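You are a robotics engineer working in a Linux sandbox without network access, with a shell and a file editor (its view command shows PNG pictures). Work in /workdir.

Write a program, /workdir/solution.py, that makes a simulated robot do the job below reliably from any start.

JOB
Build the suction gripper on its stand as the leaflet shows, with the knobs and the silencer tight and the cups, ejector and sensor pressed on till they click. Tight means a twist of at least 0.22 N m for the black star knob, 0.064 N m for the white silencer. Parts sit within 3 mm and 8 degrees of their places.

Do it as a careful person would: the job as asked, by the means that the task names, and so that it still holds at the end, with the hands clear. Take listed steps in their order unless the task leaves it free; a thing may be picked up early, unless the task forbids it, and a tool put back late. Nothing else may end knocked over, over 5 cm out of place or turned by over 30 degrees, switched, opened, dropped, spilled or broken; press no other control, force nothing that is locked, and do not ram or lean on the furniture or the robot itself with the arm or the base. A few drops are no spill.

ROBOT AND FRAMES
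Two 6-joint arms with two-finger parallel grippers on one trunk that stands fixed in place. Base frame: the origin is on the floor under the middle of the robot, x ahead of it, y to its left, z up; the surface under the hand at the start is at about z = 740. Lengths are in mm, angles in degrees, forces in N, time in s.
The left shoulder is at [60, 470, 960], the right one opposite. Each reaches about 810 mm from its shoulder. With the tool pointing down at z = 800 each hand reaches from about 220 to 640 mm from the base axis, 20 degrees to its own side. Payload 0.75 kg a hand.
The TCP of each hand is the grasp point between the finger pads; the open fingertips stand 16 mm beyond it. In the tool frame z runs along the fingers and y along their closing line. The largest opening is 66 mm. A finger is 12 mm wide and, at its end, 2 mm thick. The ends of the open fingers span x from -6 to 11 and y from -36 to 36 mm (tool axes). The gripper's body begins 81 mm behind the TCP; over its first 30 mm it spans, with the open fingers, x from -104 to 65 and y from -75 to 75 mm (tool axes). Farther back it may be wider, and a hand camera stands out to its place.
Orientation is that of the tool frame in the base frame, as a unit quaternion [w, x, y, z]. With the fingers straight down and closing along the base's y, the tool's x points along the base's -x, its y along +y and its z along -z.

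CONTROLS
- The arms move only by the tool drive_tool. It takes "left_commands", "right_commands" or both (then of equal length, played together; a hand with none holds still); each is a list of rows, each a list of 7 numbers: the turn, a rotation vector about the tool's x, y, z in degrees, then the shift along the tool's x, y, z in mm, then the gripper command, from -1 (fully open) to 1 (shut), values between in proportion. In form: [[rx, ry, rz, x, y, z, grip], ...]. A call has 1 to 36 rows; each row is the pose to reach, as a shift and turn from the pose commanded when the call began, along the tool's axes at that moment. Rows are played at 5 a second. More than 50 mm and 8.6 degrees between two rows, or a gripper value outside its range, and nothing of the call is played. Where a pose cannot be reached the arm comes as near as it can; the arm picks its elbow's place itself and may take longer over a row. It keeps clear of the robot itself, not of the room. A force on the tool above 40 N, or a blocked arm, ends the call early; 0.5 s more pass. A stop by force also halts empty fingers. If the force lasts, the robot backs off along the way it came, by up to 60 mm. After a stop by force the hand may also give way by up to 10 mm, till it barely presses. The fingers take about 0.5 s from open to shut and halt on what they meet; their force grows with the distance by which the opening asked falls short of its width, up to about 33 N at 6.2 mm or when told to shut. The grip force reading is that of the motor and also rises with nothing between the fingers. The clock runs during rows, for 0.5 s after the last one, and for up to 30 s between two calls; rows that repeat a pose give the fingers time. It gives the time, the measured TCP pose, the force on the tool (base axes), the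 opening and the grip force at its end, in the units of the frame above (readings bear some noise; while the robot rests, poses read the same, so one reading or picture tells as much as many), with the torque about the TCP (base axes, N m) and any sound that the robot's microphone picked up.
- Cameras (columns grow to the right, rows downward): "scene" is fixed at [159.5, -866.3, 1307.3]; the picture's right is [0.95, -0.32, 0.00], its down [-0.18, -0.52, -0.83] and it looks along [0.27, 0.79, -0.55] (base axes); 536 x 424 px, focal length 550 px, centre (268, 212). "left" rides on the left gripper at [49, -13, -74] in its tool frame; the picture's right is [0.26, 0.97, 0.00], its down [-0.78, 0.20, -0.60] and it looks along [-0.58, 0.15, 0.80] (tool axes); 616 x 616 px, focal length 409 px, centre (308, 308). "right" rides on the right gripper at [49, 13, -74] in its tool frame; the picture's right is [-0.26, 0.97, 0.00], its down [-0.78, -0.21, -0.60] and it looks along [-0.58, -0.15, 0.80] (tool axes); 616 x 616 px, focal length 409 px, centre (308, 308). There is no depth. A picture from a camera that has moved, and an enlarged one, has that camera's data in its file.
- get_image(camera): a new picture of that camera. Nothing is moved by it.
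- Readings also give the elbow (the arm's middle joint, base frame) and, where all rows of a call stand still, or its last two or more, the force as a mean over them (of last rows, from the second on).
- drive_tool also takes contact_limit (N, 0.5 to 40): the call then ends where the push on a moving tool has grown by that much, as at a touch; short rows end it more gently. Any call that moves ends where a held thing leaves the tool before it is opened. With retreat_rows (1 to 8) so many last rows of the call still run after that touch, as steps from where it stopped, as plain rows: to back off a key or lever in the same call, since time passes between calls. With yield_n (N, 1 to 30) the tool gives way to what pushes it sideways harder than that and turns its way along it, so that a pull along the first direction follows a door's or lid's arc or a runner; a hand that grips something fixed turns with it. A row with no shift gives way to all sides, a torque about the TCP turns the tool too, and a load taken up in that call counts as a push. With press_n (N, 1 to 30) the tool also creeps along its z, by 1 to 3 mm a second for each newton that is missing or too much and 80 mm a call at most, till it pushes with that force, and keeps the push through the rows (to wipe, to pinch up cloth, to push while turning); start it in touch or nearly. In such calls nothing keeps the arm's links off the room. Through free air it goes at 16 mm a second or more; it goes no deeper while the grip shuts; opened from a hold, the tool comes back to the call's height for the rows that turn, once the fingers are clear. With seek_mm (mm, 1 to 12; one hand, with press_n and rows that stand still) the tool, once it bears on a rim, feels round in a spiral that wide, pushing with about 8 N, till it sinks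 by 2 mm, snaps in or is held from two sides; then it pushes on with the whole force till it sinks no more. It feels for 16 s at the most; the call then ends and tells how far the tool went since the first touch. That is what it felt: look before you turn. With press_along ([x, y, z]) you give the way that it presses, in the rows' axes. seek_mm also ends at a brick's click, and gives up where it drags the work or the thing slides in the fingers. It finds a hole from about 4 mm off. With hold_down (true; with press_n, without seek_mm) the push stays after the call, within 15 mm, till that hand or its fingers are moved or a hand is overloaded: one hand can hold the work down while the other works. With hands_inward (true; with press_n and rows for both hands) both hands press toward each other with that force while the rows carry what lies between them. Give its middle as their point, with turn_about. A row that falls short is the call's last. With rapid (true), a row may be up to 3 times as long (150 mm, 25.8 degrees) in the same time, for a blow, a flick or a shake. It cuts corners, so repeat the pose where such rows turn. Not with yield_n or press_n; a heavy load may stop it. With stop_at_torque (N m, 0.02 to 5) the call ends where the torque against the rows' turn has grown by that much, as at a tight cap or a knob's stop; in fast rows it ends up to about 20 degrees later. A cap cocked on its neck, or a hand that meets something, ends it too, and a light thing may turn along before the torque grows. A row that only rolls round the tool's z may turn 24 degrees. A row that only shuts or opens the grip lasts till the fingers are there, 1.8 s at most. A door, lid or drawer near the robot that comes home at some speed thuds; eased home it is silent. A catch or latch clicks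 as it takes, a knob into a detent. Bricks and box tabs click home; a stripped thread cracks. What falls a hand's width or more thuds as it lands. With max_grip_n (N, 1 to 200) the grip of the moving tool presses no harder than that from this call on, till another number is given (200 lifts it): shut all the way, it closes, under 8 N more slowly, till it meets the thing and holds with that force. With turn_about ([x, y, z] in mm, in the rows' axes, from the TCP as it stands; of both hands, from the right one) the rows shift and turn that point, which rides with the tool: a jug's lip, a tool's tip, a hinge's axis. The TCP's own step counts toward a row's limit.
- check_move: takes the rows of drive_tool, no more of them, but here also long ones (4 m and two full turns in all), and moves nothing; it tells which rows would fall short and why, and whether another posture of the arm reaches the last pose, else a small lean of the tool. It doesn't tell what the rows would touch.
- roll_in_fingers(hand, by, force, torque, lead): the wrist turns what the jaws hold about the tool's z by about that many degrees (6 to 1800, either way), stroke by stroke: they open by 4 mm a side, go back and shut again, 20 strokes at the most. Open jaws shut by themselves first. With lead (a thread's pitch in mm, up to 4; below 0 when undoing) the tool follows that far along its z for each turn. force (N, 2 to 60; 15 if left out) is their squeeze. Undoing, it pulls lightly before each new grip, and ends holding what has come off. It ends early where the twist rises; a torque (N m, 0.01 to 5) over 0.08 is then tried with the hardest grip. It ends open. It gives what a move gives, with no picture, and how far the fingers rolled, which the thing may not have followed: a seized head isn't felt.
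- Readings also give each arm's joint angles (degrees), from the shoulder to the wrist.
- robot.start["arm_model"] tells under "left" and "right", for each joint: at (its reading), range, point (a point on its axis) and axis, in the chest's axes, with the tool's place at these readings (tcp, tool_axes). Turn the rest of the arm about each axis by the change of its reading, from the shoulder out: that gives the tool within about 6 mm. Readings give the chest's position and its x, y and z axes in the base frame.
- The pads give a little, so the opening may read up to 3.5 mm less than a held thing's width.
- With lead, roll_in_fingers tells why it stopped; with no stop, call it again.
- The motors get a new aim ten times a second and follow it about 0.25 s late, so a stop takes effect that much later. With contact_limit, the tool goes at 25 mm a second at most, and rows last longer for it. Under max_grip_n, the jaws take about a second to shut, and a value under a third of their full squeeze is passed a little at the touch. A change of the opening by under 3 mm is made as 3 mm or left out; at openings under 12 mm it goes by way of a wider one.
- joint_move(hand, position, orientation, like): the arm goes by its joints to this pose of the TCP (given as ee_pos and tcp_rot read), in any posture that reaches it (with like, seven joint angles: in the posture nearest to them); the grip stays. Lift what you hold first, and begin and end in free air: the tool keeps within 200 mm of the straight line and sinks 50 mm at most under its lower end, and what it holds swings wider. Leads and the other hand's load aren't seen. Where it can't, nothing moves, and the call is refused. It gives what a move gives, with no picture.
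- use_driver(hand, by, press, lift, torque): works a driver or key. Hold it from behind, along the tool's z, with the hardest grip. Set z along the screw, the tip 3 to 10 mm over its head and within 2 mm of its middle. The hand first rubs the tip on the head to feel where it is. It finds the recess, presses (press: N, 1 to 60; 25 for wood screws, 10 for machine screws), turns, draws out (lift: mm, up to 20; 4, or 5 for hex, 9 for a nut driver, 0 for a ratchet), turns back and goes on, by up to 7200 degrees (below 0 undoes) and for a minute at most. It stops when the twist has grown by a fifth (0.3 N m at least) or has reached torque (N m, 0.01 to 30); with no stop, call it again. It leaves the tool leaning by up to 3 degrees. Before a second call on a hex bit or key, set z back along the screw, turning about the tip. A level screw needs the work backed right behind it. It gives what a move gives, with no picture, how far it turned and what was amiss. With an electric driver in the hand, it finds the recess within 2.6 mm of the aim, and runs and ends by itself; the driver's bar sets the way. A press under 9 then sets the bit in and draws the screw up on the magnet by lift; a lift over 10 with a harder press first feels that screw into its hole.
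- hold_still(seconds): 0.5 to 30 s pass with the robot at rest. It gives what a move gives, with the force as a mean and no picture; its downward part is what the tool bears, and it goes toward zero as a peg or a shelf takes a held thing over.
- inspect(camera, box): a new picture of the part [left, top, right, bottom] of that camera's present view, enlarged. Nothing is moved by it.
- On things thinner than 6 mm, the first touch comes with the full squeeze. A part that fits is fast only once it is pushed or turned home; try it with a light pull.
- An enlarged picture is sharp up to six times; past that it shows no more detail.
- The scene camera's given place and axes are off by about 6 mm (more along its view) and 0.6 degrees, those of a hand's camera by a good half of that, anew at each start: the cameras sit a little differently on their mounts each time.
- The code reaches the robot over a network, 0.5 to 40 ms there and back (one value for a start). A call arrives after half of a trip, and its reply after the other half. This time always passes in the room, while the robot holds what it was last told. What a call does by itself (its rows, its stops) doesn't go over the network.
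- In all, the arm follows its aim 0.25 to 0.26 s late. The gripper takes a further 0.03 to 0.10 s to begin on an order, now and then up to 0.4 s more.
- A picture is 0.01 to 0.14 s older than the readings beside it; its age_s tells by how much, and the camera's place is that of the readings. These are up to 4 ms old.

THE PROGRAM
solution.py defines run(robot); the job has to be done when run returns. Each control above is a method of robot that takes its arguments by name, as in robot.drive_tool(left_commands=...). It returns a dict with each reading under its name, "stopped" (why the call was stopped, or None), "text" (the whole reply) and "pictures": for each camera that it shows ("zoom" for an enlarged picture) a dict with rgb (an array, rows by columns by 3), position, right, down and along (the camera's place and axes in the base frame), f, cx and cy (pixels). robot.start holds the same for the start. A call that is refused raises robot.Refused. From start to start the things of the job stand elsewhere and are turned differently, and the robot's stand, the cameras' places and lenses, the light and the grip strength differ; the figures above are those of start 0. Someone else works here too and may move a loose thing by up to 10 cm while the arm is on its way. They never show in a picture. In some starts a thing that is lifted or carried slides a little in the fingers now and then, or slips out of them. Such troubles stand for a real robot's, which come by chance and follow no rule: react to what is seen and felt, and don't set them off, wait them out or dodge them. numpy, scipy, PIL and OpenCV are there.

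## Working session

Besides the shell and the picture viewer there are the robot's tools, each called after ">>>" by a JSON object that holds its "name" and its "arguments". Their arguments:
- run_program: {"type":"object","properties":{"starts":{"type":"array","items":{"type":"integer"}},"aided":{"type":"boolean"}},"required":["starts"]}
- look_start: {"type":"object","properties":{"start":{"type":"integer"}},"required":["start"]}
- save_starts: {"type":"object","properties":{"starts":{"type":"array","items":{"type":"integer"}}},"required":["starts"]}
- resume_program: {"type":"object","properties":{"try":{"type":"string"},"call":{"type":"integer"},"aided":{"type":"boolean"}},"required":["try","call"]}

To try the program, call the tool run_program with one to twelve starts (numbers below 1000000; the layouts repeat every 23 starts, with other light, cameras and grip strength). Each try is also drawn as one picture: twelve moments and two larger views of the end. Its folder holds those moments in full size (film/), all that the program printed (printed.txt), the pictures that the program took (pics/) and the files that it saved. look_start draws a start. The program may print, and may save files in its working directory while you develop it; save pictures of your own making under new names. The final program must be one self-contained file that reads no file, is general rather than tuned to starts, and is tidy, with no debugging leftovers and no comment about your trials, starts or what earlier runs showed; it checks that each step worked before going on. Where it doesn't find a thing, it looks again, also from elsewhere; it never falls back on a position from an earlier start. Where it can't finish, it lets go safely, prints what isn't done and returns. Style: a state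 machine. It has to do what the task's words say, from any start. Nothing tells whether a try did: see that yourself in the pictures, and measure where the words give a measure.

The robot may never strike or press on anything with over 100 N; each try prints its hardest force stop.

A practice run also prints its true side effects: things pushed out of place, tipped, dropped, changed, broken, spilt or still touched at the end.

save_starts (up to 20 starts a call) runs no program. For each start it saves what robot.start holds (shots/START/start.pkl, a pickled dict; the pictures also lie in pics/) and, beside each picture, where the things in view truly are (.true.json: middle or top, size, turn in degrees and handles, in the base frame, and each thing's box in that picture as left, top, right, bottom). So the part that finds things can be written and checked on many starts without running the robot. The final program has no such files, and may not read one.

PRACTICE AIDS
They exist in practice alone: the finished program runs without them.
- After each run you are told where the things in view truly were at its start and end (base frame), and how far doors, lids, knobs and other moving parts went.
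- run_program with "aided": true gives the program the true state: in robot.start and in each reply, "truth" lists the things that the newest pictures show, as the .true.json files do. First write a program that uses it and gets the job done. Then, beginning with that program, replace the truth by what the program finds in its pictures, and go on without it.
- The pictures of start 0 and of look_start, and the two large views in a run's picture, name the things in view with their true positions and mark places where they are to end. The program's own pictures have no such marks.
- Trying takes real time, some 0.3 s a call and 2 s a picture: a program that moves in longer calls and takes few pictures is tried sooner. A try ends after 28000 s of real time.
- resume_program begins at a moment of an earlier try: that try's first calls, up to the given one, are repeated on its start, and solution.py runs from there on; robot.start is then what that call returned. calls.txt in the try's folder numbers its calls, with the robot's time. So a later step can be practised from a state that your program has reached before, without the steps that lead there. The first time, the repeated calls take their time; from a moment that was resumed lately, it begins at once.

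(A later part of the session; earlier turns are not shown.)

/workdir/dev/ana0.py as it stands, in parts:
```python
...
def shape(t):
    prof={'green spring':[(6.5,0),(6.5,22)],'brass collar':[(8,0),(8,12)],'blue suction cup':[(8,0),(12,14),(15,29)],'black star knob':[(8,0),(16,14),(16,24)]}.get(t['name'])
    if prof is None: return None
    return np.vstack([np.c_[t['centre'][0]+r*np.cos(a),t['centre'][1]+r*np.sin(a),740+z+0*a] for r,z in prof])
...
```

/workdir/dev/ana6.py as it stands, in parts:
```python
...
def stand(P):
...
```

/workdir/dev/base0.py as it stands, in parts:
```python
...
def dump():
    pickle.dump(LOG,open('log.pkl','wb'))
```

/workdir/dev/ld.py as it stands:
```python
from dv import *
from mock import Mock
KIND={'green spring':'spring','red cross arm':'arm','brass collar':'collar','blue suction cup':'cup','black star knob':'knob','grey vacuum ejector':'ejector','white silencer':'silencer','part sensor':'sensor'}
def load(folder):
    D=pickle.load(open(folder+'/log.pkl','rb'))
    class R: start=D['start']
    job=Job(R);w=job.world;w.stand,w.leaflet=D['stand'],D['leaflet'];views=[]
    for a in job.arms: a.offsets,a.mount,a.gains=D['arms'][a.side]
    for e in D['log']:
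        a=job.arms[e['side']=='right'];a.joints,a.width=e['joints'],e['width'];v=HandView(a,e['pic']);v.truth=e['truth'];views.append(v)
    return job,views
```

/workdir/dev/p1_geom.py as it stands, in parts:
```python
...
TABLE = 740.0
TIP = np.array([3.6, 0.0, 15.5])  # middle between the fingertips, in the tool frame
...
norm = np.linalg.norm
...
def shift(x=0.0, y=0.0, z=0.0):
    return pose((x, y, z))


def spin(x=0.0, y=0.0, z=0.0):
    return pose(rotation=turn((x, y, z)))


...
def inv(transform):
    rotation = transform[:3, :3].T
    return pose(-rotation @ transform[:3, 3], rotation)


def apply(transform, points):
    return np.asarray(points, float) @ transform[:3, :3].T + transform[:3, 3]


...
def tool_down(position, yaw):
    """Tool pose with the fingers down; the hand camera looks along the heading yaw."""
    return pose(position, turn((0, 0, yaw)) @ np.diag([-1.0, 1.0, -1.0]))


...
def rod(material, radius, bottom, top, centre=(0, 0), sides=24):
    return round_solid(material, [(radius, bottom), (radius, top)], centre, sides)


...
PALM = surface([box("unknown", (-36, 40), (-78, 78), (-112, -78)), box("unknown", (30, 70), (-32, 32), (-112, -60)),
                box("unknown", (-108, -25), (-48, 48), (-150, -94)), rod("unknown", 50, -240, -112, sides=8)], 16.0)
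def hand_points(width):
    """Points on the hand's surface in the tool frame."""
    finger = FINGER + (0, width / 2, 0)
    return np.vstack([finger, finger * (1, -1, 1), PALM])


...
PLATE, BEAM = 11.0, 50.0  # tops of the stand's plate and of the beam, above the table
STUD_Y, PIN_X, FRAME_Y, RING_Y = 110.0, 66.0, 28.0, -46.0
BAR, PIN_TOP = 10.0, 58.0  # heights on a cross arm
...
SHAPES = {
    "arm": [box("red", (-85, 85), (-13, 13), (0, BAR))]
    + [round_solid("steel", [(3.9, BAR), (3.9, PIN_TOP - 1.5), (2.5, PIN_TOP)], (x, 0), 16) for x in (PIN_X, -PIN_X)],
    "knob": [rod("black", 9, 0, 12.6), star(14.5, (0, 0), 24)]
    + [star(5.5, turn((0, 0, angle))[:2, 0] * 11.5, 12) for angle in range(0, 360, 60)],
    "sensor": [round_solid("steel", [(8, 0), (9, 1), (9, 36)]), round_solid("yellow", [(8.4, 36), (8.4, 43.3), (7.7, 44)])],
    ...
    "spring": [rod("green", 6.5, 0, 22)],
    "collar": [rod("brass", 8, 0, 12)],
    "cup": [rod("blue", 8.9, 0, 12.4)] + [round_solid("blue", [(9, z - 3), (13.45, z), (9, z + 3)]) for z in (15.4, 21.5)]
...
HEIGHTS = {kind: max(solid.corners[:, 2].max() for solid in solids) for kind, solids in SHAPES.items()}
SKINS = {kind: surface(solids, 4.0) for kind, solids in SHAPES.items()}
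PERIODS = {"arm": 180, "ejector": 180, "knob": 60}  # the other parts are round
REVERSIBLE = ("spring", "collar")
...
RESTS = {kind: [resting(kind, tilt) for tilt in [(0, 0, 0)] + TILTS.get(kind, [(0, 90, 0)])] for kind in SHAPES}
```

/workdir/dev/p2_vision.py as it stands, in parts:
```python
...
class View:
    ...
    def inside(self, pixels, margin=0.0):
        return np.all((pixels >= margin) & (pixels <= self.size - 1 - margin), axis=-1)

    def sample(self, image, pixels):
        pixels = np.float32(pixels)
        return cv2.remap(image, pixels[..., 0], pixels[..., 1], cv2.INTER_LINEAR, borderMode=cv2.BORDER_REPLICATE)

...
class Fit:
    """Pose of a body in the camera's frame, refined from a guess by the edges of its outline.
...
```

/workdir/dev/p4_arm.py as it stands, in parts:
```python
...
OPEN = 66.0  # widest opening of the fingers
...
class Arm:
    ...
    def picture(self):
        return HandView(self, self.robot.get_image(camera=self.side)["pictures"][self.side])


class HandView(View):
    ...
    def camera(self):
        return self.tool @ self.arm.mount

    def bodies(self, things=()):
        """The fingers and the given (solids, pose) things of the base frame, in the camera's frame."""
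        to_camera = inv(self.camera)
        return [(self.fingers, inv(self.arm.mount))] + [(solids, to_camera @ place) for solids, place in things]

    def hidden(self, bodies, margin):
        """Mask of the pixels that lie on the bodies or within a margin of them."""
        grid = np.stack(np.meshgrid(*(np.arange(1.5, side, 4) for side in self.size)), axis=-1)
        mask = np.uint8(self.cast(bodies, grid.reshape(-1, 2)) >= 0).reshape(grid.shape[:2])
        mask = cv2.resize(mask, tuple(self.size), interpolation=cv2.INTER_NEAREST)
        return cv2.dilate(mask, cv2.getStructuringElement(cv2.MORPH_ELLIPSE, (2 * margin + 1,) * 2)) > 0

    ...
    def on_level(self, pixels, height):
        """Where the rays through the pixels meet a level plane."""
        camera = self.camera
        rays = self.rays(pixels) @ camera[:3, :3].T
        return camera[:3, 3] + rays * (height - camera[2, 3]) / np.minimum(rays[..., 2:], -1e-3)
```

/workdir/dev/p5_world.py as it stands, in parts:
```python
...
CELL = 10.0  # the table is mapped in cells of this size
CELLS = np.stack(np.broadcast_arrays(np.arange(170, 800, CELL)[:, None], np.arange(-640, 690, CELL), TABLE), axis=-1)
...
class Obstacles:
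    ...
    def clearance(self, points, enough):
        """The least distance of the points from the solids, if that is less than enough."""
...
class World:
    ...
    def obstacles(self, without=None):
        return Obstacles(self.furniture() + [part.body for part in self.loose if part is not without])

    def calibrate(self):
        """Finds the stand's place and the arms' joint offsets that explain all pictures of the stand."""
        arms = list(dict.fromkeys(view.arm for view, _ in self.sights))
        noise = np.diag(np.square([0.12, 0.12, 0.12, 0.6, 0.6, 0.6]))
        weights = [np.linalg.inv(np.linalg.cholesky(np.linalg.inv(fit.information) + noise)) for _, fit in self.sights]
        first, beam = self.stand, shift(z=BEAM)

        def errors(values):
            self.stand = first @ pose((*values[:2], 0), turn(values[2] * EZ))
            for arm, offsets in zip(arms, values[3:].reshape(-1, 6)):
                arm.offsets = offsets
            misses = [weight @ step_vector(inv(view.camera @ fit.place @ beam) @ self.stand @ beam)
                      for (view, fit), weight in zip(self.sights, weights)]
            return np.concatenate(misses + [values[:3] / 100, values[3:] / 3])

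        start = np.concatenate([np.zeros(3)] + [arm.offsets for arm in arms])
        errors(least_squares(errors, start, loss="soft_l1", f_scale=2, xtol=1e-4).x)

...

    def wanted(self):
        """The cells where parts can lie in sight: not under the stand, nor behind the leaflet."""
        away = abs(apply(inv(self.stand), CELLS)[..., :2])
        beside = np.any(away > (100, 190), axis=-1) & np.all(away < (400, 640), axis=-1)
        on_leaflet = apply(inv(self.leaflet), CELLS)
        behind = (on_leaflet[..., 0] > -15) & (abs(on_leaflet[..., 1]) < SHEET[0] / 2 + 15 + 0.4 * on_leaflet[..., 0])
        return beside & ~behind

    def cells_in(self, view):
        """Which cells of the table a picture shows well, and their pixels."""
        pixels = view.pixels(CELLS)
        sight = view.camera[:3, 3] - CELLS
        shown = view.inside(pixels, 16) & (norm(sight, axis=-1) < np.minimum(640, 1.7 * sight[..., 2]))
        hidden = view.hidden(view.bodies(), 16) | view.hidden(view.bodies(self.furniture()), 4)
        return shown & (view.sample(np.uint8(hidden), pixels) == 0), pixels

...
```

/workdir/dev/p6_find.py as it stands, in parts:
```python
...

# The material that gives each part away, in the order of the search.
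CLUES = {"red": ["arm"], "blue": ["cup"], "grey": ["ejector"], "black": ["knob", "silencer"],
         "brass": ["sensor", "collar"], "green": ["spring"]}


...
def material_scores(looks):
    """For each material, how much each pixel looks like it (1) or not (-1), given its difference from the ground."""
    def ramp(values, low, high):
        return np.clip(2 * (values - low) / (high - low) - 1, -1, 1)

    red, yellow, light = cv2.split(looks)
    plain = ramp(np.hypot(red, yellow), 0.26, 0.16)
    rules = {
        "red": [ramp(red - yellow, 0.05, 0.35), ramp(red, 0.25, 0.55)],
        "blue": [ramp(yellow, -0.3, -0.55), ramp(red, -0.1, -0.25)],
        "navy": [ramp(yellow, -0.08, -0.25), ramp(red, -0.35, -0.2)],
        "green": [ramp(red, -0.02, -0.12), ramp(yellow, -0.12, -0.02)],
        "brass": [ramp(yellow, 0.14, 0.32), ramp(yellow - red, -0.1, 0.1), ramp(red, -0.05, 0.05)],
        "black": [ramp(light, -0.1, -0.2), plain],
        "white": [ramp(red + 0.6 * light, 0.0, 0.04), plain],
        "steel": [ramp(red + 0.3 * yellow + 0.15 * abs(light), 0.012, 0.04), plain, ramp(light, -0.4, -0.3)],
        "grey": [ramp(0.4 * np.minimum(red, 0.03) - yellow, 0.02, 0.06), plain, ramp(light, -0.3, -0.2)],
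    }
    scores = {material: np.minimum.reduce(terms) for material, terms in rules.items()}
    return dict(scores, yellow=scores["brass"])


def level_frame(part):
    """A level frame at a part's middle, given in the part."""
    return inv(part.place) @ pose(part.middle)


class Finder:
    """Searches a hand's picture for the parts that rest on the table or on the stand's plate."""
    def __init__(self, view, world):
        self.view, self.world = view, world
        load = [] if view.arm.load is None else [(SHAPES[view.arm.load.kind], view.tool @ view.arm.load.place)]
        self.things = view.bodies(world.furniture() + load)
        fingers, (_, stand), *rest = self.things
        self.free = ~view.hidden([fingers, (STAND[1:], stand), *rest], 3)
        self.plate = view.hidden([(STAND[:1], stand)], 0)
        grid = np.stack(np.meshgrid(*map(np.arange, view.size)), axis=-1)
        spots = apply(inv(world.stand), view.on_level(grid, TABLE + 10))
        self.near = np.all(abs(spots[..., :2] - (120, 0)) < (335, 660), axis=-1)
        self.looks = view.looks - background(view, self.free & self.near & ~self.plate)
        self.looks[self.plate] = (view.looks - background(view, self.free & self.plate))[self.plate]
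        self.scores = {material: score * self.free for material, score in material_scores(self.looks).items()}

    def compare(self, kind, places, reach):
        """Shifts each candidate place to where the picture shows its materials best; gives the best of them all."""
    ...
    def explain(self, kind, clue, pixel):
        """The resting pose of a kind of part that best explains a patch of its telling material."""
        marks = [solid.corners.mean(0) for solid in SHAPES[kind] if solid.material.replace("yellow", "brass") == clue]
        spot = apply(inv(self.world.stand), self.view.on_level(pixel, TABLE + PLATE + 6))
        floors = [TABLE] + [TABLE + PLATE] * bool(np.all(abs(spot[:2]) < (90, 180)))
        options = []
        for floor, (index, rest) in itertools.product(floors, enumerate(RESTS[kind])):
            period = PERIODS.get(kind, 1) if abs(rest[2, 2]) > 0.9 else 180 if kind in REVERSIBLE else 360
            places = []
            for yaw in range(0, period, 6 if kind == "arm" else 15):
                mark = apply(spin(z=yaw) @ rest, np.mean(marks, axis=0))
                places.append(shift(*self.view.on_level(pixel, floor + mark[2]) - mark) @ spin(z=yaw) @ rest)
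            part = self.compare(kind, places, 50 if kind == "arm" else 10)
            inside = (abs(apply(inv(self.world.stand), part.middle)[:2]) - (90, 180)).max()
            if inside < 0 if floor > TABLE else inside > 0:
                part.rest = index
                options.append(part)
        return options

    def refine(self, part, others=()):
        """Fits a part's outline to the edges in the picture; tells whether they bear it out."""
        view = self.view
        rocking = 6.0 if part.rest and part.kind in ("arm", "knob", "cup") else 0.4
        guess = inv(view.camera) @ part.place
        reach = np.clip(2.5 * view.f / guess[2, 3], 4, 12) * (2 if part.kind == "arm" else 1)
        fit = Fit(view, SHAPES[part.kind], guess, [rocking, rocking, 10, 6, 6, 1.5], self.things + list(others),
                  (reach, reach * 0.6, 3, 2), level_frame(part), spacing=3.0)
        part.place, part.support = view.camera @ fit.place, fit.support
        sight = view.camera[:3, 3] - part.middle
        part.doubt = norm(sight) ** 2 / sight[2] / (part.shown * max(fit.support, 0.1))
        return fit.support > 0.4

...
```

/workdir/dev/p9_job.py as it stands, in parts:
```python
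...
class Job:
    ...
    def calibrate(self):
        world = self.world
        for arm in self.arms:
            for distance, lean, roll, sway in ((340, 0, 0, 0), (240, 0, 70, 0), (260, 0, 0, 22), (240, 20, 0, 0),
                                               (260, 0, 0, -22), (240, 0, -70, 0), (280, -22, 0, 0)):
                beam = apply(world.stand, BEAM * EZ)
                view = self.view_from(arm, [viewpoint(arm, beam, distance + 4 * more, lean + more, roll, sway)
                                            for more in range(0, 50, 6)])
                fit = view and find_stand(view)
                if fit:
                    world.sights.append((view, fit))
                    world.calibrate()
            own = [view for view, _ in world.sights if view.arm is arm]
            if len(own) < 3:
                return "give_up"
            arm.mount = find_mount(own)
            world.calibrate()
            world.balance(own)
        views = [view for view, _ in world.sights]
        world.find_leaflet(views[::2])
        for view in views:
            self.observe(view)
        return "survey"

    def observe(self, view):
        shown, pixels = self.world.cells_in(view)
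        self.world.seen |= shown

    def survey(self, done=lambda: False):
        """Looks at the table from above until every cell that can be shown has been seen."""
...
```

View /workdir/m.png

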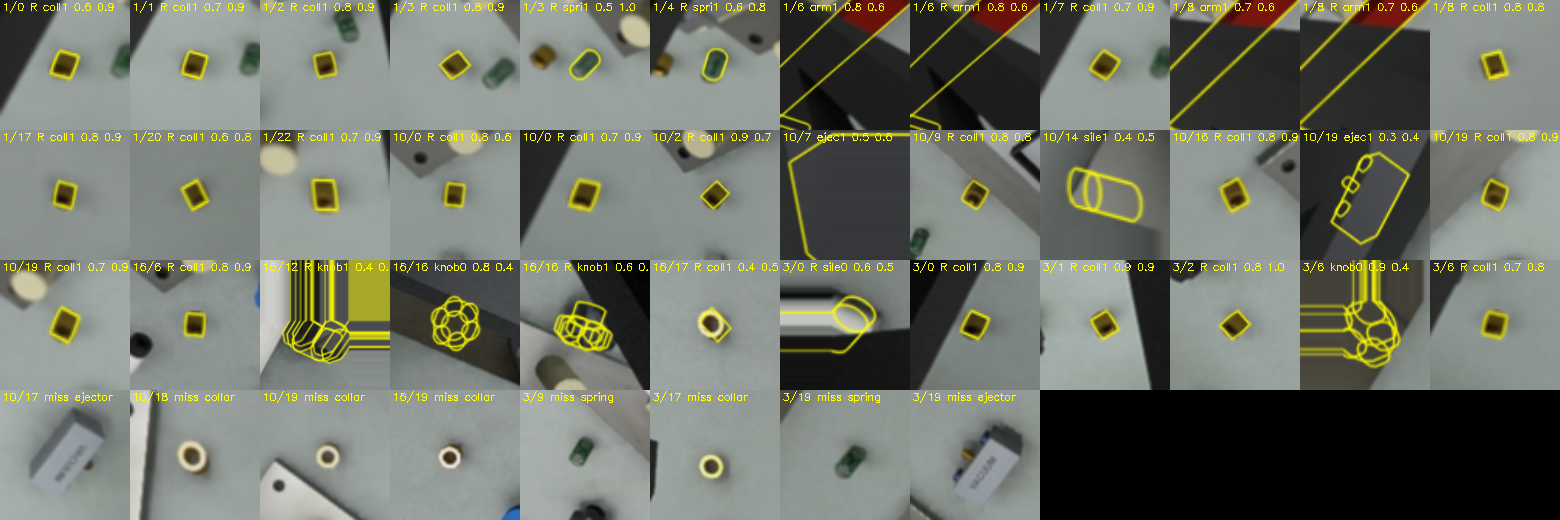

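```bash
cd /workdir; python3 - <<'E'
s=open('dev/p6_find.py').read()
i=s.index('    def refine(self');
s=s[:i]+'''    def refine(self, part):
        """Fits a part's outline to the edges in the picture, and rates how well they bear it out."""
        view = self.view
        rocking = 6.0 if part.rest and part.kind in ("arm", "knob", "cup") else 0.4
        guess = inv(view.camera) @ part.place
        reach = np.clip(2.5 * view.f / guess[2, 3], 4, 12) * (2 if part.kind == "arm" else 1)
        fit = Fit(view, SHAPES[part.kind], guess, [rocking, rocking, 10, 6, 6, 1.5], self.things,
                  (reach, reach * 0.6, 3, 2), level_frame(part), spacing=3.0)
        part.place, part.support = view.camera @ fit.place, fit.support
        sight = view.camera[:3, 3] - part.middle
        part.doubt = norm(sight) ** 2 / sight[2] / (part.shown * max(fit.support, 0.1))
        return fit.support - 0.3 * min(fit.error, 2)

    def identify(self, clue, pixel):
        """The part that a patch of a telling material belongs to, if any."""
        options = [part for kind in CLUES[clue][1] for part in self.explain(kind, clue, pixel)]
        most = max([part.merit for part in options], default=0)
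        rated = []
        for part in options:
            usual = part.rest == (part.kind in LYING)
            whole = part.shown > (0.45 if usual and part.kind == "arm" else 0.7 if usual else 0.85)
            if part.merit > 0.6 * most and part.match > 0.2:
                rating = self.refine(part) + 0.6 * part.merit / most + usual * part.doubt / 2000
                rated.append((rating, len(rated), part if whole and part.support > 0.45 else None))
        return max(rated)[2] if rated else None

    def search(self):
        view, found, taken = self.view, [], np.zeros_like(self.free)
        for clue, (least, _) in CLUES.items():
            patches = cv2.morphologyEx(np.uint8((self.scores[clue] > 0.35) & self.near), cv2.MORPH_CLOSE, np.ones((5, 5)))
            for _ in range(2):
                _, labels, stats, centres = cv2.connectedComponentsWithStats(patches & ~taken)
                for label in 1 + np.argsort(-stats[1:, 4])[:12]:
                    sight = view.camera[:3, 3] - view.on_level(centres[label], TABLE + 10)
                    area = stats[label, 4] * (norm(sight) / view.f) ** 2
                    plausible = norm(sight) < min(700, 1.9 * sight[2]) and least < area < 3000 + 20 * least
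                    part = self.identify(clue, centres[label]) if plausible else None
                    if part:
                        covered = view.hidden(view.bodies([part.body])[1:], 3)
                        around = (cv2.dilate(np.uint8(covered), np.ones((21, 21))) > covered) & self.free & ~taken
                    if part and self.bare[around].sum() > 0.45 * around.sum():
                        found.append(part)
                        taken |= covered
                        for score in self.scores.values():
                            score[covered] = np.minimum(score[covered], 0)
                    else:
                        patches[labels == label] = 0
        return found
'''
s=s.replace('''# The material that gives each part away, in the order of the search.
CLUES = {"red": ["arm"], "blue": ["cup"], "grey": ["ejector"], "black": ["knob", "silencer"],
         "brass": ["sensor", "collar"], "green": ["spring"]}
''','''# The materials that give the parts away, in the order of the search, with the least area of a patch in mm^2.
CLUES = {"red": (600, ["arm"]), "blue": (200, ["cup"]), "grey": (300, ["ejector"]), "black": (60, ["knob", "silencer"]),
         "brass": (40, ["sensor", "collar"]), "green": (50, ["spring"])}
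LYING = ("sensor", "silencer", "ejector")  # these are more likely to lie than to stand
''')
s=s.replace('''    return dict(scores, yellow=scores["brass"])
''','''    glare = np.minimum.reduce([ramp(light, 0.03, 0.07), ramp(yellow + red, 0.04, 0.1), np.full_like(light, 0.6)])
    shade = np.minimum.reduce([ramp(light, -0.04, -0.1), ramp(red - yellow, 0.0, 0.03), plain, np.full_like(light, 0.3)])
    return dict(scores, yellow=scores["brass"], brass=np.maximum(scores["brass"], glare), unknown=np.zeros_like(light),
                grey=np.maximum(scores["grey"], shade),
                green=cv2.morphologyEx(scores["green"], cv2.MORPH_CLOSE, np.ones((7, 7))))
''').replace('''"green": [ramp(red, -0.02, -0.12)''','''"green": [ramp(red, -0.02, -0.11)''')
s=s.replace('''        self.scores = {material''','''        self.bare = np.all(abs(self.looks) < (0.03, 0.04, 0.13), axis=-1) & self.free
        self.scores = {material''')
open('dev/p6_find.py','w').write(s)
s=open('dev/p1_geom.py').read()
s=s.replace('''"collar": [rod("brass", 8, 0, 12)],''','''"collar": [rod("brass", 8, 0, 12)] + [rod("unknown", 4.6, z - 0.05, z + 0.05, sides=12) for z in (0, 12)],''')
open('dev/p1_geom.py','w').write(s)
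E
python3 dev/t17.py 0 1
```

```text
runs/015_start1 [('arm', 2), ('knob', 2), ('ejector', 1), ('silencer', 1), ('sensor', 1)] []
runs/015_start19 [('arm', 2), ('knob', 2), ('ejector', 1), ('silencer', 1)] []
runs/016_start10 [('arm', 2), ('knob', 2), ('ejector', 1), ('silencer', 1), ('sensor', 1)] []
runs/016_start14 [('arm', 2), ('knob', 2), ('ejector', 1), ('silencer', 1), ('sensor', 1)] []
runs/016_start16 [('arm', 2), ('knob', 2), ('ejector', 1), ('silencer', 1), ('sensor', 1)] []
runs/016_start17 [('arm', 2), ('knob', 2), ('ejector', 1), ('silencer', 1), ('sensor', 1)] []
runs/016_start3 [('arm', 2), ('knob', 2), ('ejector', 1), ('silencer', 1), ('sensor', 1)] []
runs/016_start5 [('arm', 2), ('knob', 2), ('ejector', 1), ('silencer', 1), ('sensor', 1)] []
runs/016_start7 [('arm', 2), ('knob', 2), ('ejector', 1), ('sensor', 1), ('silencer', 1)] []
time/view 1.2343925250473844 52 3
arm 83 [ 1.93 -0.14  0.05] [4.2  3.16 0.37] match [0.3  0.53 0.64] supp [0.62 0.79 0.95]
ejector 34 [-0.59 -1.15 -0.18] [3.09 2.88 0.12] match [0.31 0.41 0.5 ] supp [0.5  0.62 0.76]
knob 166 [ 0.35 -0.46  0.16] [2.58 2.42 0.11] match [0.67 0.86 0.91] supp [0.58 0.66 0.92]
silencer 56 [ 0.3   0.21 -0.01] [1.63 1.07 0.03] match [0.25 0.34 0.51] supp [0.56 0.7  0.9 ]
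collar 228 [0.51 0.24 0.4 ] [3.24 2.65 0.81] match [0.34 0.4  0.51] supp [0.63 0.75 0.95]
spring 288 [ 0.35 -0.07 -0.07] [3.01 3.07 0.26] match [0.38 0.51 0.77] supp [0.61 0.75 1.  ]
cup 177 [-0.12 -1.25  0.33] [3.16 2.56 0.11] match [0.52 0.58 0.74] supp [0.87 0.97 1.  ]
sensor 54 [-0.25 -0.25 -0.  ] [0.93 0.91 0.01] match [0.49 0.62 0.76] supp [0.61 0.67 0.84]
```

View /workdir/m.png

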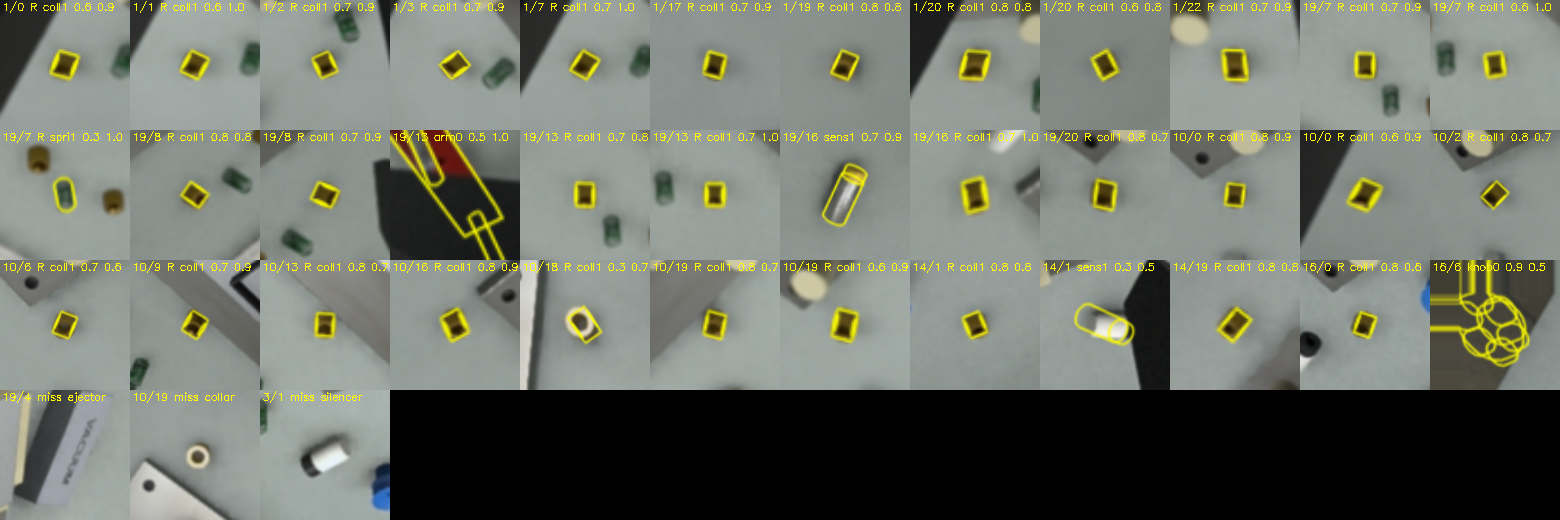

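```bash
cd /workdir; python3 - <<'E'
s=open('dev/p6_find.py').read()
s=s.replace('unknown=np.zeros_like(light),','\n                unknown=np.maximum(scores["brass"], 0.5),').replace('glare), \n','glare),\n')
s=s.replace("if part.merit > 0.6 * most and part.match > 0.2:","if part.merit > (0.4 if usual else 0.6) * most and part.match > 0.2:")
s=s.replace("rating = self.refine(part) + 0.6 * part.merit / most + usual * part.doubt / 2000","rating = self.refine(part) + 0.6 * part.merit / most + usual * min(part.doubt, 600) / 1500")
open('dev/p6_find.py','w').write(s)
E
python3 dev/t17.py 0 1 | tail -9
```

```text
time/view 1.1958643005740257 7 2
arm 83 [ 1.93 -0.14  0.05] [4.2  3.16 0.37] match [0.3  0.53 0.64] supp [0.62 0.79 0.95]
ejector 34 [-0.59 -1.15 -0.18] [3.09 2.88 0.12] match [0.31 0.41 0.5 ] supp [0.5  0.62 0.76]
knob 166 [ 0.35 -0.46  0.16] [2.58 2.42 0.11] match [0.67 0.86 0.91] supp [0.58 0.66 0.92]
silencer 56 [ 0.3   0.21 -0.01] [1.63 1.07 0.03] match [0.25 0.34 0.51] supp [0.56 0.7  0.9 ]
collar 245 [0.76 0.06 0.01] [3.28 2.34 0.14] match [0.37 0.47 0.68] supp [0.7  0.78 1.  ]
spring 288 [ 0.35 -0.07 -0.07] [3.01 3.07 0.26] match [0.38 0.51 0.77] supp [0.61 0.75 1.  ]
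cup 177 [-0.12 -1.25  0.33] [3.16 2.56 0.11] match [0.52 0.58 0.74] supp [0.87 0.97 1.  ]
sensor 54 [-0.25 -0.25 -0.  ] [0.93 0.91 0.01] match [0.49 0.62 0.76] supp [0.61 0.67 0.84]
```

View /workdir/m.png

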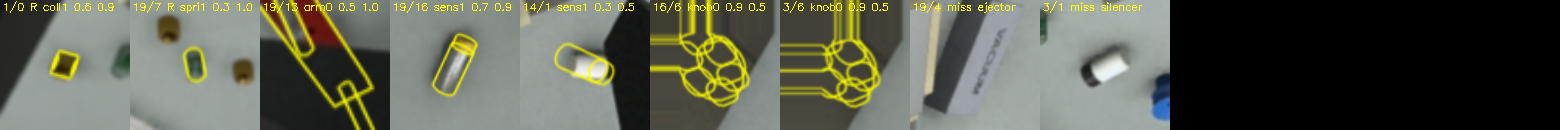

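```bash
cd /workdir
cat > dev/p8_plan.py <<'E'


# ---------------------------------------------------------------- seats and grasps

class Seat:
    """Where one part belongs, in the frame of the stand or of the part on another seat."""

    def __init__(self, name, kind, base, place, entry):
        self.name, self.kind, self.base, self.place = name, kind, base, place
        self.entry = entry  # how high above the seat the part first meets what it goes onto


def leaflet_steps():
    """The seats in the order of the leaflet; within one step the order is free."""
    ends = {"left": STUD_Y, "right": -STUD_Y}
    steps = [[Seat(f"{end} cross arm", "arm", None, shift(0, y, BEAM), 25) for end, y in ends.items()],
             [Seat(f"{end} star knob", "knob", None, shift(0, y, BEAM + BAR), 15) for end, y in ends.items()],
             [Seat("sensor", "sensor", None, shift(0, RING_Y, BEAM), 12),
              Seat("ejector", "ejector", None, shift(0, FRAME_Y, BEAM) @ spin(z=90), 5.5)],
             [Seat("silencer", "silencer", "ejector", shift(z=26), 9)]]
    height = BAR
    for kind in ("spring", "collar", "cup"):
        steps.append([Seat(f"{end} {pin} {kind}", kind, f"{end} cross arm", shift(x, 0, height), PIN_TOP - height)
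                      for end in ends for pin, x in (("far", PIN_X), ("near", -PIN_X))])
        height += HEIGHTS[kind]
    return steps


STEPS = leaflet_steps()
SCREWED, PRESSED = ("knob", "silencer"), ("sensor", "ejector", "cup")

# Where each part can be pinched: point, heading of the hand, width, depths of the pinch, cost, extra cost at the seat.
PINCHES = {
    "arm": [((x, 0, 7), 0, 26, (4,), abs(x) / 25, 0) for x in (0, 25, -25)]
    + [((PIN_X, 0, 24), yaw, 8, (9,), 2, np.inf) for yaw in (90, -90)],
    "knob": [((0, 0, 20), 0, 34, (9, 5), 0, 0)],
    "sensor": [((0, 0, 31), 0, 18, (9, 4), 0, 0)],
    "ejector": [((0, 0, 18), 0, 22, (9,), 0, 0), ((0, 0, 16), 90, 56, (8, 5), 0.5, 1)],
    "silencer": [((0, 0, 23), 0, 18, (9, 4), 0, 0)],
    "spring": [((0, 0, 15), 0, 13, (8, 4, 1.5), 0, 0)],
    "collar": [((0, 0, 8), 0, 16, (4.5, 2.5), 0, 0)],
    "cup": [((0, 0, 21.5), 0, 30, (9, 4), 0, 0)],
}
LEANS = np.array([0, 4, 8, 15, 22, 30, 38, 45, 52, 60, 75, 90, 110, 128, 135, 142, 160, 180])
# The lean of the hand against the part that costs as much at the seat as a third of a regrasp.
SEAT_LEANS = {"arm": 12, "knob": 3, "silencer": 3, "sensor": 15, "ejector": 15, "cup": 15, "spring": 20, "collar": 20}
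REGRASP = 3.0  # cost of putting a part down and taking it anew
HOVER = 10.0  # a part waits this high above what it goes onto
HAND_HULL = hand_points(40)[ConvexHull(hand_points(40)).vertices]


class Grasp:
    """One way to hold a part: the tool's poses in the part's frame that the part's symmetry makes alike."""

    def __init__(self, kind, pinch, lean, depth):
        point, yaw, self.width, depths, cost, at_seat = pinch
        self.lean = lean
        self.pad = np.array([0.0 if kind in SCREWED and abs(lean) < 10 else 2.5, 0, TIP[2] - depth])
        tool = tool_down(point, yaw) @ spin(y=lean) @ shift(*-self.pad)
        self.tools = np.array([spin(z=angle) @ tool for angle in range(0, 360, PERIODS.get(kind, 15))])
        self.cost = cost + 0.15 * (depths[0] - depth)
        self.seat_cost = at_seat + (lean / SEAT_LEANS[kind]) ** 2 if abs(lean) <= 45 else np.inf


class Move:
    """One pick and place: an arm, a grasp, the tool's poses in the part's frame at both ends, and the goal."""

    def __init__(self, arm, grasp, pick, opening, put, goal, seated, cost):
        self.arm, self.grasp, self.pick, self.opening = arm, grasp, pick, opening
        self.put, self.goal, self.seated, self.cost = put, goal, seated, cost


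class Planner:
    """Finds the cheapest series of moves that takes a part to its seat, by way of free spots on the table if need be."""

    def __init__(self, world, arms, part, seat, unrest):
        self.world, self.arms, self.part, self.seat = world, arms, part, seat
        self.obstacles = world.obstacles(without=part)
        self.upright = part.place[2, 2] > 0.9
        leans = np.unique(np.r_[LEANS, -LEANS[:-1]])
        self.grasps = [Grasp(part.kind, pinch, lean, depth) for pinch in PINCHES[part.kind] for depth in pinch[3]
                       for lean in leans[abs(leans) <= (52 if self.upright else 180)]]
        self.unrest = unrest  # after failures, chance costs bring other grasps into play
        self.random = np.random.default_rng(int(100 * unrest))

    def spots(self):
        """Poses in which the part can be put down on the bare table."""
        kind, places = self.part.kind, []
        radius = norm(SKINS[kind] - (0, 0, HEIGHTS[kind] / 2), axis=1).max() + 14
        table = cv2.morphologyEx(np.uint8(self.world.table), cv2.MORPH_CLOSE, np.ones((5, 5)))
        roomy = cv2.distanceTransform(np.pad(table, 1), cv2.DIST_L2, 3)[1:-1, 1:-1] * CELL > min(radius, 60) + 15
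        for centre in CELLS[::4, ::5][roomy[::4, ::5]]:
            if min(norm((centre - arm.chain.shoulder)[:2]) for arm in self.arms) > 600:
                continue
            for rest in RESTS[kind][:1 if self.upright else 2]:
                period = PERIODS.get(kind, 1) if rest[2, 2] > 0.9 else 360
                for yaw in range(0, period, 30):
                    place = shift(*centre) @ spin(z=yaw) @ rest
                    if self.obstacles.clearance(apply(place, SKINS[kind][::3]), 16.0) >= 16:
                        places.append(place)
        return places

    def price(self, places, rise):
        """Costs by arm, place, grasp and tool pose, as far as reach and the table decide them."""
        holds = np.array([grasp.tools for grasp in self.grasps])
        costs = np.full((len(self.arms), len(places), *holds.shape[:2]), np.inf, np.float32)
        if not len(places):
            return costs
        ups = np.array(places)[:, 2, :3]
        level, down = (np.einsum("pi,gvi->pgv", ups, holds[..., :3, axis]) for axis in (1, 2))
        index = np.nonzero((abs(level) < 0.2) & (down < -0.55))
        tools = np.array(places)[index[0]] @ holds[index[1:]]
        lowest = (tools[:, 2, :3] @ HAND_HULL.T).min(1) + tools[:, 2, 3]
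        common = np.where(lowest > TABLE + 1.9, 1.5 * (1 + down[index]) + 30 * level[index] ** 2, np.inf)
        common += np.array([grasp.cost / 2 for grasp in self.grasps])[index[1]]
        for arm, row in zip(self.arms, costs):
            raised = shift(z=rise) @ tools
            joints, above = arm.solve(tools), arm.solve(raised)
            stretch = np.maximum(arm.stretch(tools), arm.stretch(raised))
            cost = common + 0.6 * (np.maximum(stretch - 520, 0) / 76) ** 2 + 0.4 * (joints[:, 5] / 180) ** 2
            cost += 0.3 * (joints[:, 3] / 60) ** 2 + np.maximum(25 - joints[:, 4], 0) / 20
            row[index] = np.nan_to_num(cost + 0 * above[:, 0], nan=np.inf, posinf=np.inf)
        return costs

    def squeeze(self, tool, grasp, gaps):
        """The best opening of the fingers round the part, and what the nearness of other things costs there."""
        options = []
        for gap in gaps:
            opening = min(OPEN, grasp.width + 2 * gap)
            fingers = np.vstack([hand_points(width)[:-len(PALM)] for width in (opening, grasp.width)])
            free = min(self.obstacles.clearance(apply(tool, fingers), 6.0), self.obstacles.clearance(apply(tool, PALM), 14.0) - 8)
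            options.append(((6 - free) ** 2 / 12 + 0.15 * (gaps[0] - gap) if free > 0.5 else np.inf, opening))
            if free >= 6:
                break
        return min(options)

    def solve(self, places, costs, sources, seats):
        """The first move of the cheapest series; clearances are checked only for the poses that come into question."""
        holds, best, openings = np.array([grasp.tools for grasp in self.grasps]), costs.min(-1), {}
        for _ in range(1200):
            to_go = np.full(len(places), np.inf, np.float32)
            to_go[sources:sources + seats] = 0
            for _ in range(4 if len(places) > sources + seats else 1):
                finish = (best + to_go[:, None]).min(1)
                to_go = np.minimum(to_go, REGRASP + (best + finish[:, None]).min((0, 2)))
            place, series = int(to_go[:sources].argmin()), []
            total = to_go[place] - REGRASP
            if not np.isfinite(total):
                return None
            while to_go[place] > 0 and len(series) < 8:
                arm, grasp = np.unravel_index((best[:, place] + finish).argmin(), finish.shape)
                goal = int((best[arm, :, grasp] + to_go).argmin())
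                series += [(arm, each, grasp, int(costs[arm, each, grasp].argmin())) for each in (place, goal)]
                place = goal
            unchecked = [key for key in dict.fromkeys(series) if key not in openings]
            if not unchecked:
                (arm, source, grasp, pick), (_, goal, _, put) = series[:2]
                return Move(self.arms[arm], self.grasps[grasp], inv(self.part.place) @ places[source] @ holds[grasp, pick],
                            openings[series[0]], holds[grasp, put], places[goal], goal < sources + seats, total)
            for key in unchecked:
                extra, openings[key] = self.squeeze(places[key[1]] @ holds[key[2:]], self.grasps[key[2]],
                                                    (4,) if sources <= key[1] < sources + seats else (7, 3.5))
                costs[key] += extra
                best[key[:3]] = costs[key[:3]].min()
        return None

    def first_move(self):
        part, seat = self.part, self.seat
        sources = [part.place]
        if part.kind in REVERSIBLE and not self.upright:
            sources.append(part.place @ shift(z=HEIGHTS[part.kind]) @ spin(y=180))
        seats = [self.world.seat_pose(seat) @ spin(z=yaw) for yaw in ((0, 20, 40) if part.kind == "knob" else (0,))]
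        picks, puts = self.price(sources, 28.0), self.price(seats, seat.entry + HOVER)
        puts += np.array([grasp.seat_cost for grasp in self.grasps])[:, None]
        if part.kind in SCREWED:
            puts += 0.0
        picks += self.unrest * self.random.random(picks.shape)
        puts += self.unrest * self.random.random(puts.shape)
        costs = np.concatenate([picks, puts], axis=1)
        move = self.solve(sources + seats, costs, len(sources), len(seats))
        if move is None or move.cost > REGRASP + 1:
            spots = self.spots()
            costs = np.concatenate([costs, self.price(spots, 28.0)], axis=1)
            move = self.solve(sources + seats + spots, costs, len(sources), len(seats)) or move
        return move
E
python3 - <<'E'
s=open('dev/p8_plan.py').read()
s=s.replace('''        if part.kind in SCREWED:
            puts += 0.0
''','')
open('dev/p8_plan.py','w').write(s)
s=open('dev/p5_world.py').read()
s=s.replace('''    def calibrate(self):''','''    def seat_pose(self, seat):
        return (self.fitted[seat.base].place if seat.base else self.stand) @ seat.place

    def observe(self, view):
        """Brings the map of the table and the list of loose parts up to date; gives the parts in the picture."""
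        finder = Finder(view, self)
        shown, pixels = self.cells_in(view)
        dark = cv2.morphologyEx(np.uint8(finder.looks[..., 2] < -0.15), cv2.MORPH_OPEN, np.ones((45, 45)))
        self.seen |= shown & (view.sample(dark, pixels) == 0)
        self.table |= shown & (view.sample(np.uint8(finder.bare & finder.near & ~finder.plate), pixels) > 0)
        unconfirmed, found = list(self.loose), []
        for part in finder.search():
            alike = [old for old in unconfirmed if old.kind == part.kind]
            old = min(alike, key=lambda old: norm(old.middle - part.middle), default=None)
            if old is None or norm(old.middle - part.middle) > (60 if part.kind == "arm" else 16):
                self.loose.append(part)
                old = part
            else:
                unconfirmed.remove(old)
                if part.doubt < max(1.2 * old.doubt, 330):
                    vars(old).update(vars(part))
            found.append(old)
        for old in unconfirmed:
            if finder.is_gone(old) or any(norm(old.middle - part.middle) < 12 and part.doubt < old.doubt for part in found):
                self.loose.remove(old)
        return found

    def calibrate(self):''')
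open('dev/p5_world.py','w').write(s)
s=open('dev/p6_find.py').read()
s=s.replace('''    def search(self):''','''    def is_gone(self, part):
        """Whether the picture shows the bare ground where a part was."""
        sight = self.view.camera[:3, 3] - part.middle
        if norm(sight) > min(640, 1.8 * sight[2]) or not self.view.inside(self.view.pixels(part.middle), 10):
            return False
        covered = self.view.hidden(self.view.bodies([part.body])[1:], 0)
        empty = self.bare & (abs(self.looks[..., 2]) < 0.06)
        return empty[covered].sum() > 0.8 * max(covered.sum(), 1) and self.compare(part.kind, [part.place], 7).match < 0

    def search(self):''')
open('dev/p6_find.py','w').write(s)
s=open('dev/p9_job.py').read()
s=s.replace('''    def observe(self, view):
        shown, pixels = self.world.cells_in(view)
        self.world.seen |= shown

''','').replace('self.observe(view)','world.observe(view)')
open('dev/p9_job.py','w').write(s)
E
cat > dev/t18.py <<'E'
from ld import *
import time,collections
for f in sorted(glob.glob('runs/01[56]_start*')):
    job,V=load(f);w=job.world
    for v in V: w.observe(v)
    print(f,sorted(collections.Counter(p.kind for p in w.loose).items()),[(p.kind,p.rest) for p in w.loose if p.rest!=(p.kind in LYING)],w.table.sum(),(w.wanted()&~w.seen).sum())
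    pickle.dump((w.loose,w.table),open(f+'/parts.pkl','wb'))
E
python3 dev/t18.py
```

```text
runs/015_start1 [('arm', 2), ('collar', 4), ('cup', 4), ('ejector', 1), ('knob', 2), ('sensor', 1), ('silencer', 1), ('spring', 4)] [] 5848 536
runs/015_start19 [('arm', 2), ('collar', 4), ('cup', 4), ('ejector', 1), ('knob', 2), ('sensor', 1), ('silencer', 1), ('spring', 4)] [] 4808 159
runs/016_start10 [('arm', 2), ('collar', 4), ('cup', 4), ('ejector', 1), ('knob', 2), ('sensor', 1), ('silencer', 1), ('spring', 4)] [] 5825 33
runs/016_start14 [('arm', 2), ('collar', 4), ('cup', 4), ('ejector', 1), ('knob', 2), ('sensor', 1), ('silencer', 1), ('spring', 4)] [] 6083 79
runs/016_start16 [('arm', 2), ('collar', 4), ('cup', 4), ('ejector', 1), ('knob', 3), ('sensor', 1), ('silencer', 1), ('spring', 4)] [] 6173 200
runs/016_start17 [('arm', 2), ('collar', 4), ('cup', 4), ('ejector', 1), ('knob', 2), ('sensor', 1), ('silencer', 1), ('spring', 4)] [] 5845 607
runs/016_start3 [('arm', 2), ('collar', 4), ('cup', 4), ('ejector', 1), ('knob', 3), ('sensor', 1), ('silencer', 1), ('spring', 4)] [] 6137 219
runs/016_start5 [('arm', 2), ('collar', 4), ('cup', 4), ('ejector', 1), ('knob', 2), ('sensor', 1), ('silencer', 1), ('spring', 4)] [] 5805 67
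runs/016_start7 [('arm', 2), ('collar', 4), ('cup', 4), ('ejector', 1), ('knob', 2), ('sensor', 1), ('silencer', 1), ('spring', 4)] [] 6325 33
```

```bash
cd /workdir; python3 - <<'E'
s=open('dev/p5_world.py').read()
s=s.replace('''        away = abs(apply(inv(self.stand), CELLS)[..., :2])
        beside = np.any(away > (100, 190), axis=-1) & np.all(away < (400, 640), axis=-1)
''','''        beside = (self.off_plate(CELLS) > 10) & self.in_range(CELLS, -15)
''')
s=s.replace('''    def wanted(self):''','''    def off_plate(self, points):
        """How far points lie outside the edge of the stand's plate, seen from above."""
        return (abs(apply(inv(self.stand), points)[..., :2]) - (90, 180)).max(-1)

    def in_range(self, points, margin=0.0):
        """Whether points lie in the region round the stand that is searched for parts."""
        return np.all(abs(apply(inv(self.stand), points)[..., :2] - (110, 0)) < np.add((310, 650), margin), axis=-1)

    def wanted(self):''')
open('dev/p5_world.py','w').write(s)
s=open('dev/p6_find.py').read()
s=s.replace('''        spots = apply(inv(world.stand), view.on_level(grid, TABLE + 10))
        self.near = np.all(abs(spots[..., :2] - (120, 0)) < (335, 660), axis=-1)
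''','''        self.near = world.in_range(view.on_level(grid, TABLE + 10), 15)
''')
s=s.replace('''        spot = apply(inv(self.world.stand), self.view.on_level(pixel, TABLE + PLATE + 6))
        floors = [TABLE] + [TABLE + PLATE] * bool(np.all(abs(spot[:2]) < (90, 180)))
''','''        floors = [TABLE] + [TABLE + PLATE] * bool(self.world.off_plate(self.view.on_level(pixel, TABLE + PLATE + 6)) < 0)
''')
s=s.replace('''            inside = (abs(apply(inv(self.world.stand), part.middle)[:2]) - (90, 180)).max()
            if inside < 0 if floor > TABLE else inside > 0:
''','''            if (self.world.off_plate(part.middle) < 0) == (floor > TABLE) and self.world.in_range(part.middle):
''')
open('dev/p6_find.py','w').write(s)
E
python3 dev/t18.py | cut -c1-22,130-
cat > dev/t19.py <<'E'
from ld import *
import time,collections
for f in sorted(glob.glob('runs/01[56]_start*'))[int(sys.argv[1])::int(sys.argv[2])]:
    job,V=load(f);w=job.world;w.loose,w.table=pickle.load(open(f+'/parts.pkl','rb'));print(f,w.stand[:2,3]);out=[];T=time.time()
    for seats in STEPS:
        for seat in seats:
            cands=sorted([p for p in w.loose if p.kind==seat.kind],key=lambda p:norm(p.middle-w.seat_pose(seat)[:3,3]));p=cands[0];txt=seat.kind+':'
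            for leg in range(5):
                t=time.time();m=Planner(w,job.arms,p,seat,0).first_move()
                if m is None: txt+=' NONE';break
                txt+=f' [{m.arm.side[0]} l{m.grasp.lean} w{m.grasp.width}/{m.opening:.0f} d{15.5-m.grasp.pad[2]:.0f} c{m.cost:.1f}'+(f' t{time.time()-t:.0f}' if time.time()-t>2 else '')+']'
                p.place=m.goal
                if m.seated: break
            w.loose.remove(p);p.place=w.seat_pose(seat);w.fitted[seat.name]=p
            if leg or not m or m.cost>1.5 or abs(m.grasp.lean)>8: out.append(txt)
    print('   '+'\n   '.join(out),round(time.time()-T))
E
python3 dev/t19.py 0 1
```

```text
runs/015_start1 [('arm)] [] 5848 7
runs/015_start19 [('ar4)] [] 4808 5
runs/016_start10 [('ar4)] [] 5805 27
runs/016_start14 [('ar4)] [] 6094 2
runs/016_start16 [('ar4)] [] 6180 4
runs/016_start17 [('ar4)] [] 5850 6
runs/016_start3 [('arm)] [] 6143 2
runs/016_start5 [('arm)] [] 5804 63
runs/016_start7 [('arm)] [] 6325 32
runs/015_start1 [448.72  29.33]
   arm: [l l4 w8/22 d9 c8.9] [l l8 w26/40 d4 c3.9]
   arm: [r l-22 w8/22 d9 c9.3] [r l8 w26/40 d4 c3.9]
   knob: [l l-4 w34/48 d9 c2.3]
   sensor: [r l-90 w18/32 d4 c9.4] [r l-45 w18/32 d4 c5.6] [r l-4 w18/32 d9 c0.6]
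   ejector: [l l-75 w56/66 d8 c9.6] [l l-45 w56/66 d8 c5.6] [l l0 w22/36 d9 c0.9]
   silencer: NONE
   spring: [l l38 w13/27 d8 c5.2] [l l-4 w13/27 d8 c0.9]
   spring: [l l15 w13/27 d8 c2.4]
   collar: NONE
   cup: [l l-8 w30/44 d4 c2.2]
   cup: [l l-22 w30/44 d9 c2.9] 6
runs/015_start19 [397.51 279.14]
   arm: [l l8 w26/40 d4 c3.7]
   arm: [r l-4 w26/40 d4 c6.8] [l l8 w26/40 d4 c3.8]
   knob: [l l-4 w34/48 d5 c3.0]
   knob: [r l-8 w34/48 d9 c3.1] [l l0 w34/48 d9 c0.0]
   sensor: [r l90 w18/32 d4 c8.7] [l l52 w18/32 d4 c4.9] [l l0 w18/32 d9 c0.0]
   ejector: [l l-52 w56/66 d5 c6.2] [l l0 w22/36 d9 c0.6]
   silencer: [l l-90 w18/32 d4 c9.2] [l l-45 w18/32 d4 c5.0] [l l0 w18/32 d9 c0.0]
   spring: [l l-15 w13/27 d8 c1.6]
   spring: [r l-22 w13/27 d8 c4.1] [l l0 w13/27 d8 c0.7] 4
runs/016_start10 [350.08 131.5 ]
   arm: [l l8 w26/40 d4 c3.7]
   arm: [r l8 w26/40 d4 c3.9]
   sensor: [l l52 w18/32 d4 c5.0] [l l0 w18/32 d9 c0.0]
   ejector: [l l-52 w56/66 d8 c5.6] [l l0 w22/36 d9 c0.6]
   silencer: NONE
   spring: [l l-22 w13/27 d8 c2.6]
   collar: [l l15 w16/30 d2 c1.2]
   collar: [r l-8 w16/30 d2 c1.7] 3
runs/016_start14 [396.69 -24.06]
   arm: [l l8 w26/40 d4 c3.8]
   arm: [r l-22 w8/22 d9 c9.2] [r l8 w26/40 d4 c3.8]
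   knob: NONE
   sensor: NONE
   ejector: [l l-52 w56/66 d8 c6.0] [l l0 w22/36 d9 c0.9]
   silencer: [r l-90 w18/32 d4 c9.3] [r l-45 w18/32 d4 c5.4] [l l0 w18/32 d9 c0.4]
   spring: [r l-22 w13/27 d8 c4.6] [l l-4 w13/27 d8 c0.9]
   spring: [l l-15 w13/27 d8 c2.0]
   spring: [r l0 w13/27 d2 c2.7]
   collar: [l l-15 w16/30 d2 c1.7]
   collar: [l l22 w16/30 d2 c2.8]
   cup: [l l-15 w30/44 d9 c1.6] 6
runs/016_start16 [398.9  -21.84]
   arm: [l l8 w26/40 d4 c3.9]
   arm: [r l15 w26/40 d4 c6.1]
   sensor: [r l90 w18/32 d4 c9.0] [r l52 w18/32 d4 c5.0] [r l0 w18/32 d9 c0.0]
   ejector: [l l-90 w56/66 d8 c9.3] [l l-45 w56/66 d8 c5.6] [l l0 w22/36 d9 c0.9]
   silencer: [r l45 w18/32 d4 c5.6] [r l0 w18/32 d9 c0.6]
   spring: [r l-38 w13/27 d8 c5.0] [l l-4 w13/27 d8 c0.9]
   spring: [l l-15 w13/27 d8 c1.9]
   spring: [r l-22 w13/27 d8 c2.5]
   collar: [r l-15 w16/30 d2 c5.2] [l l-4 w16/30 d2 c0.6]
   collar: [r l-38 w16/30 d2 c6.1] [r l0 w16/30 d2 c0.5] 7
runs/016_start17 [453.54 -17.12]
   arm: [l l8 w26/40 d4 c3.9]
   arm: [r l-22 w8/22 d9 c9.4] [r l8 w26/40 d4 c4.0]
   sensor: [r l-90 w18/32 d4 c9.0] [r l-45 w18/32 d4 c5.2] [r l-4 w18/32 d9 c0.3]
   ejector: [l l-52 w56/66 d8 c6.6] [l l4 w22/36 d9 c1.5]
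   silencer: NONE
   spring: [l l-15 w13/27 d8 c2.1]
   spring: [r l-38 w13/20 d4 c7.2] [l l0 w13/27 d8 c0.7]
   collar: NONE
   collar: [l l-8 w16/30 d2 c1.9]
   cup: [l l38 w30/44 d9 c4.2] [l l0 w30/44 d9 c0.0] 6
runs/016_start3 [400.01 -22.85]
   arm: [l l22 w26/40 d4 c5.9]
   arm: [r l8 w26/40 d4 c3.7]
   knob: [l l30 w34/48 d9 c4.1] [l l0 w34/48 d9 c0.0]
   sensor: [r l52 w18/32 d4 c6.1] [r l0 w18/32 d9 c0.0]
   ejector: [l l-52 w56/66 d8 c6.3] [l l0 w22/36 d9 c0.9]
   silencer: [r l-90 w18/32 d4 c9.3] [r l-45 w18/32 d4 c5.5] [l l0 w18/32 d9 c0.5]
   spring: [r l-38 w13/27 d2 c6.3] [l l-4 w13/27 d8 c0.9]
   spring: [l l-22 w13/27 d8 c2.8]
   collar: [l l22 w16/30 d2 c2.8]
   cup: [r l-30 w30/44 d9 c4.3] [l l-4 w30/44 d9 c0.3]
   cup: [r l-15 w30/44 d9 c1.9]
   cup: [l l22 w30/44 d9 c3.3] 6
runs/016_start5 [353.14 129.66]
   arm: [l l8 w26/40 d4 c3.7]
   arm: [r l8 w26/40 d4 c3.9]
   knob: [r l-22 w34/48 d9 c4.0] [r l0 w34/48 d9 c0.3]
   sensor: [r l52 w18/32 d4 c6.6] [r l-15 w18/32 d9 c1.5]
   ejector: [l l-45 w56/66 d8 c5.7] [l l0 w22/36 d9 c0.5]
   silencer: [r l-52 w18/32 d4 c8.8] [l l-22 w18/32 d9 c3.4] [l l0 w18/32 d9 c0.0] 3
runs/016_start7 [349.68  29.55]
   arm: [l l8 w26/40 d4 c3.7]
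   arm: [r l8 w26/40 d4 c3.7]
   knob: [l l-22 w34/48 d9 c29.1] [l l-15 w34/48 d9 c25.4]
   sensor: NONE
   ejector: [l l-52 w56/66 d5 c7.5] [l l0 w22/36 d9 c0.5]
   silencer: [r l45 w18/32 d4 c12.8] [r l-8 w18/32 d9 c7.5]
   spring: [l l-15 w13/27 d8 c1.7] 4
```

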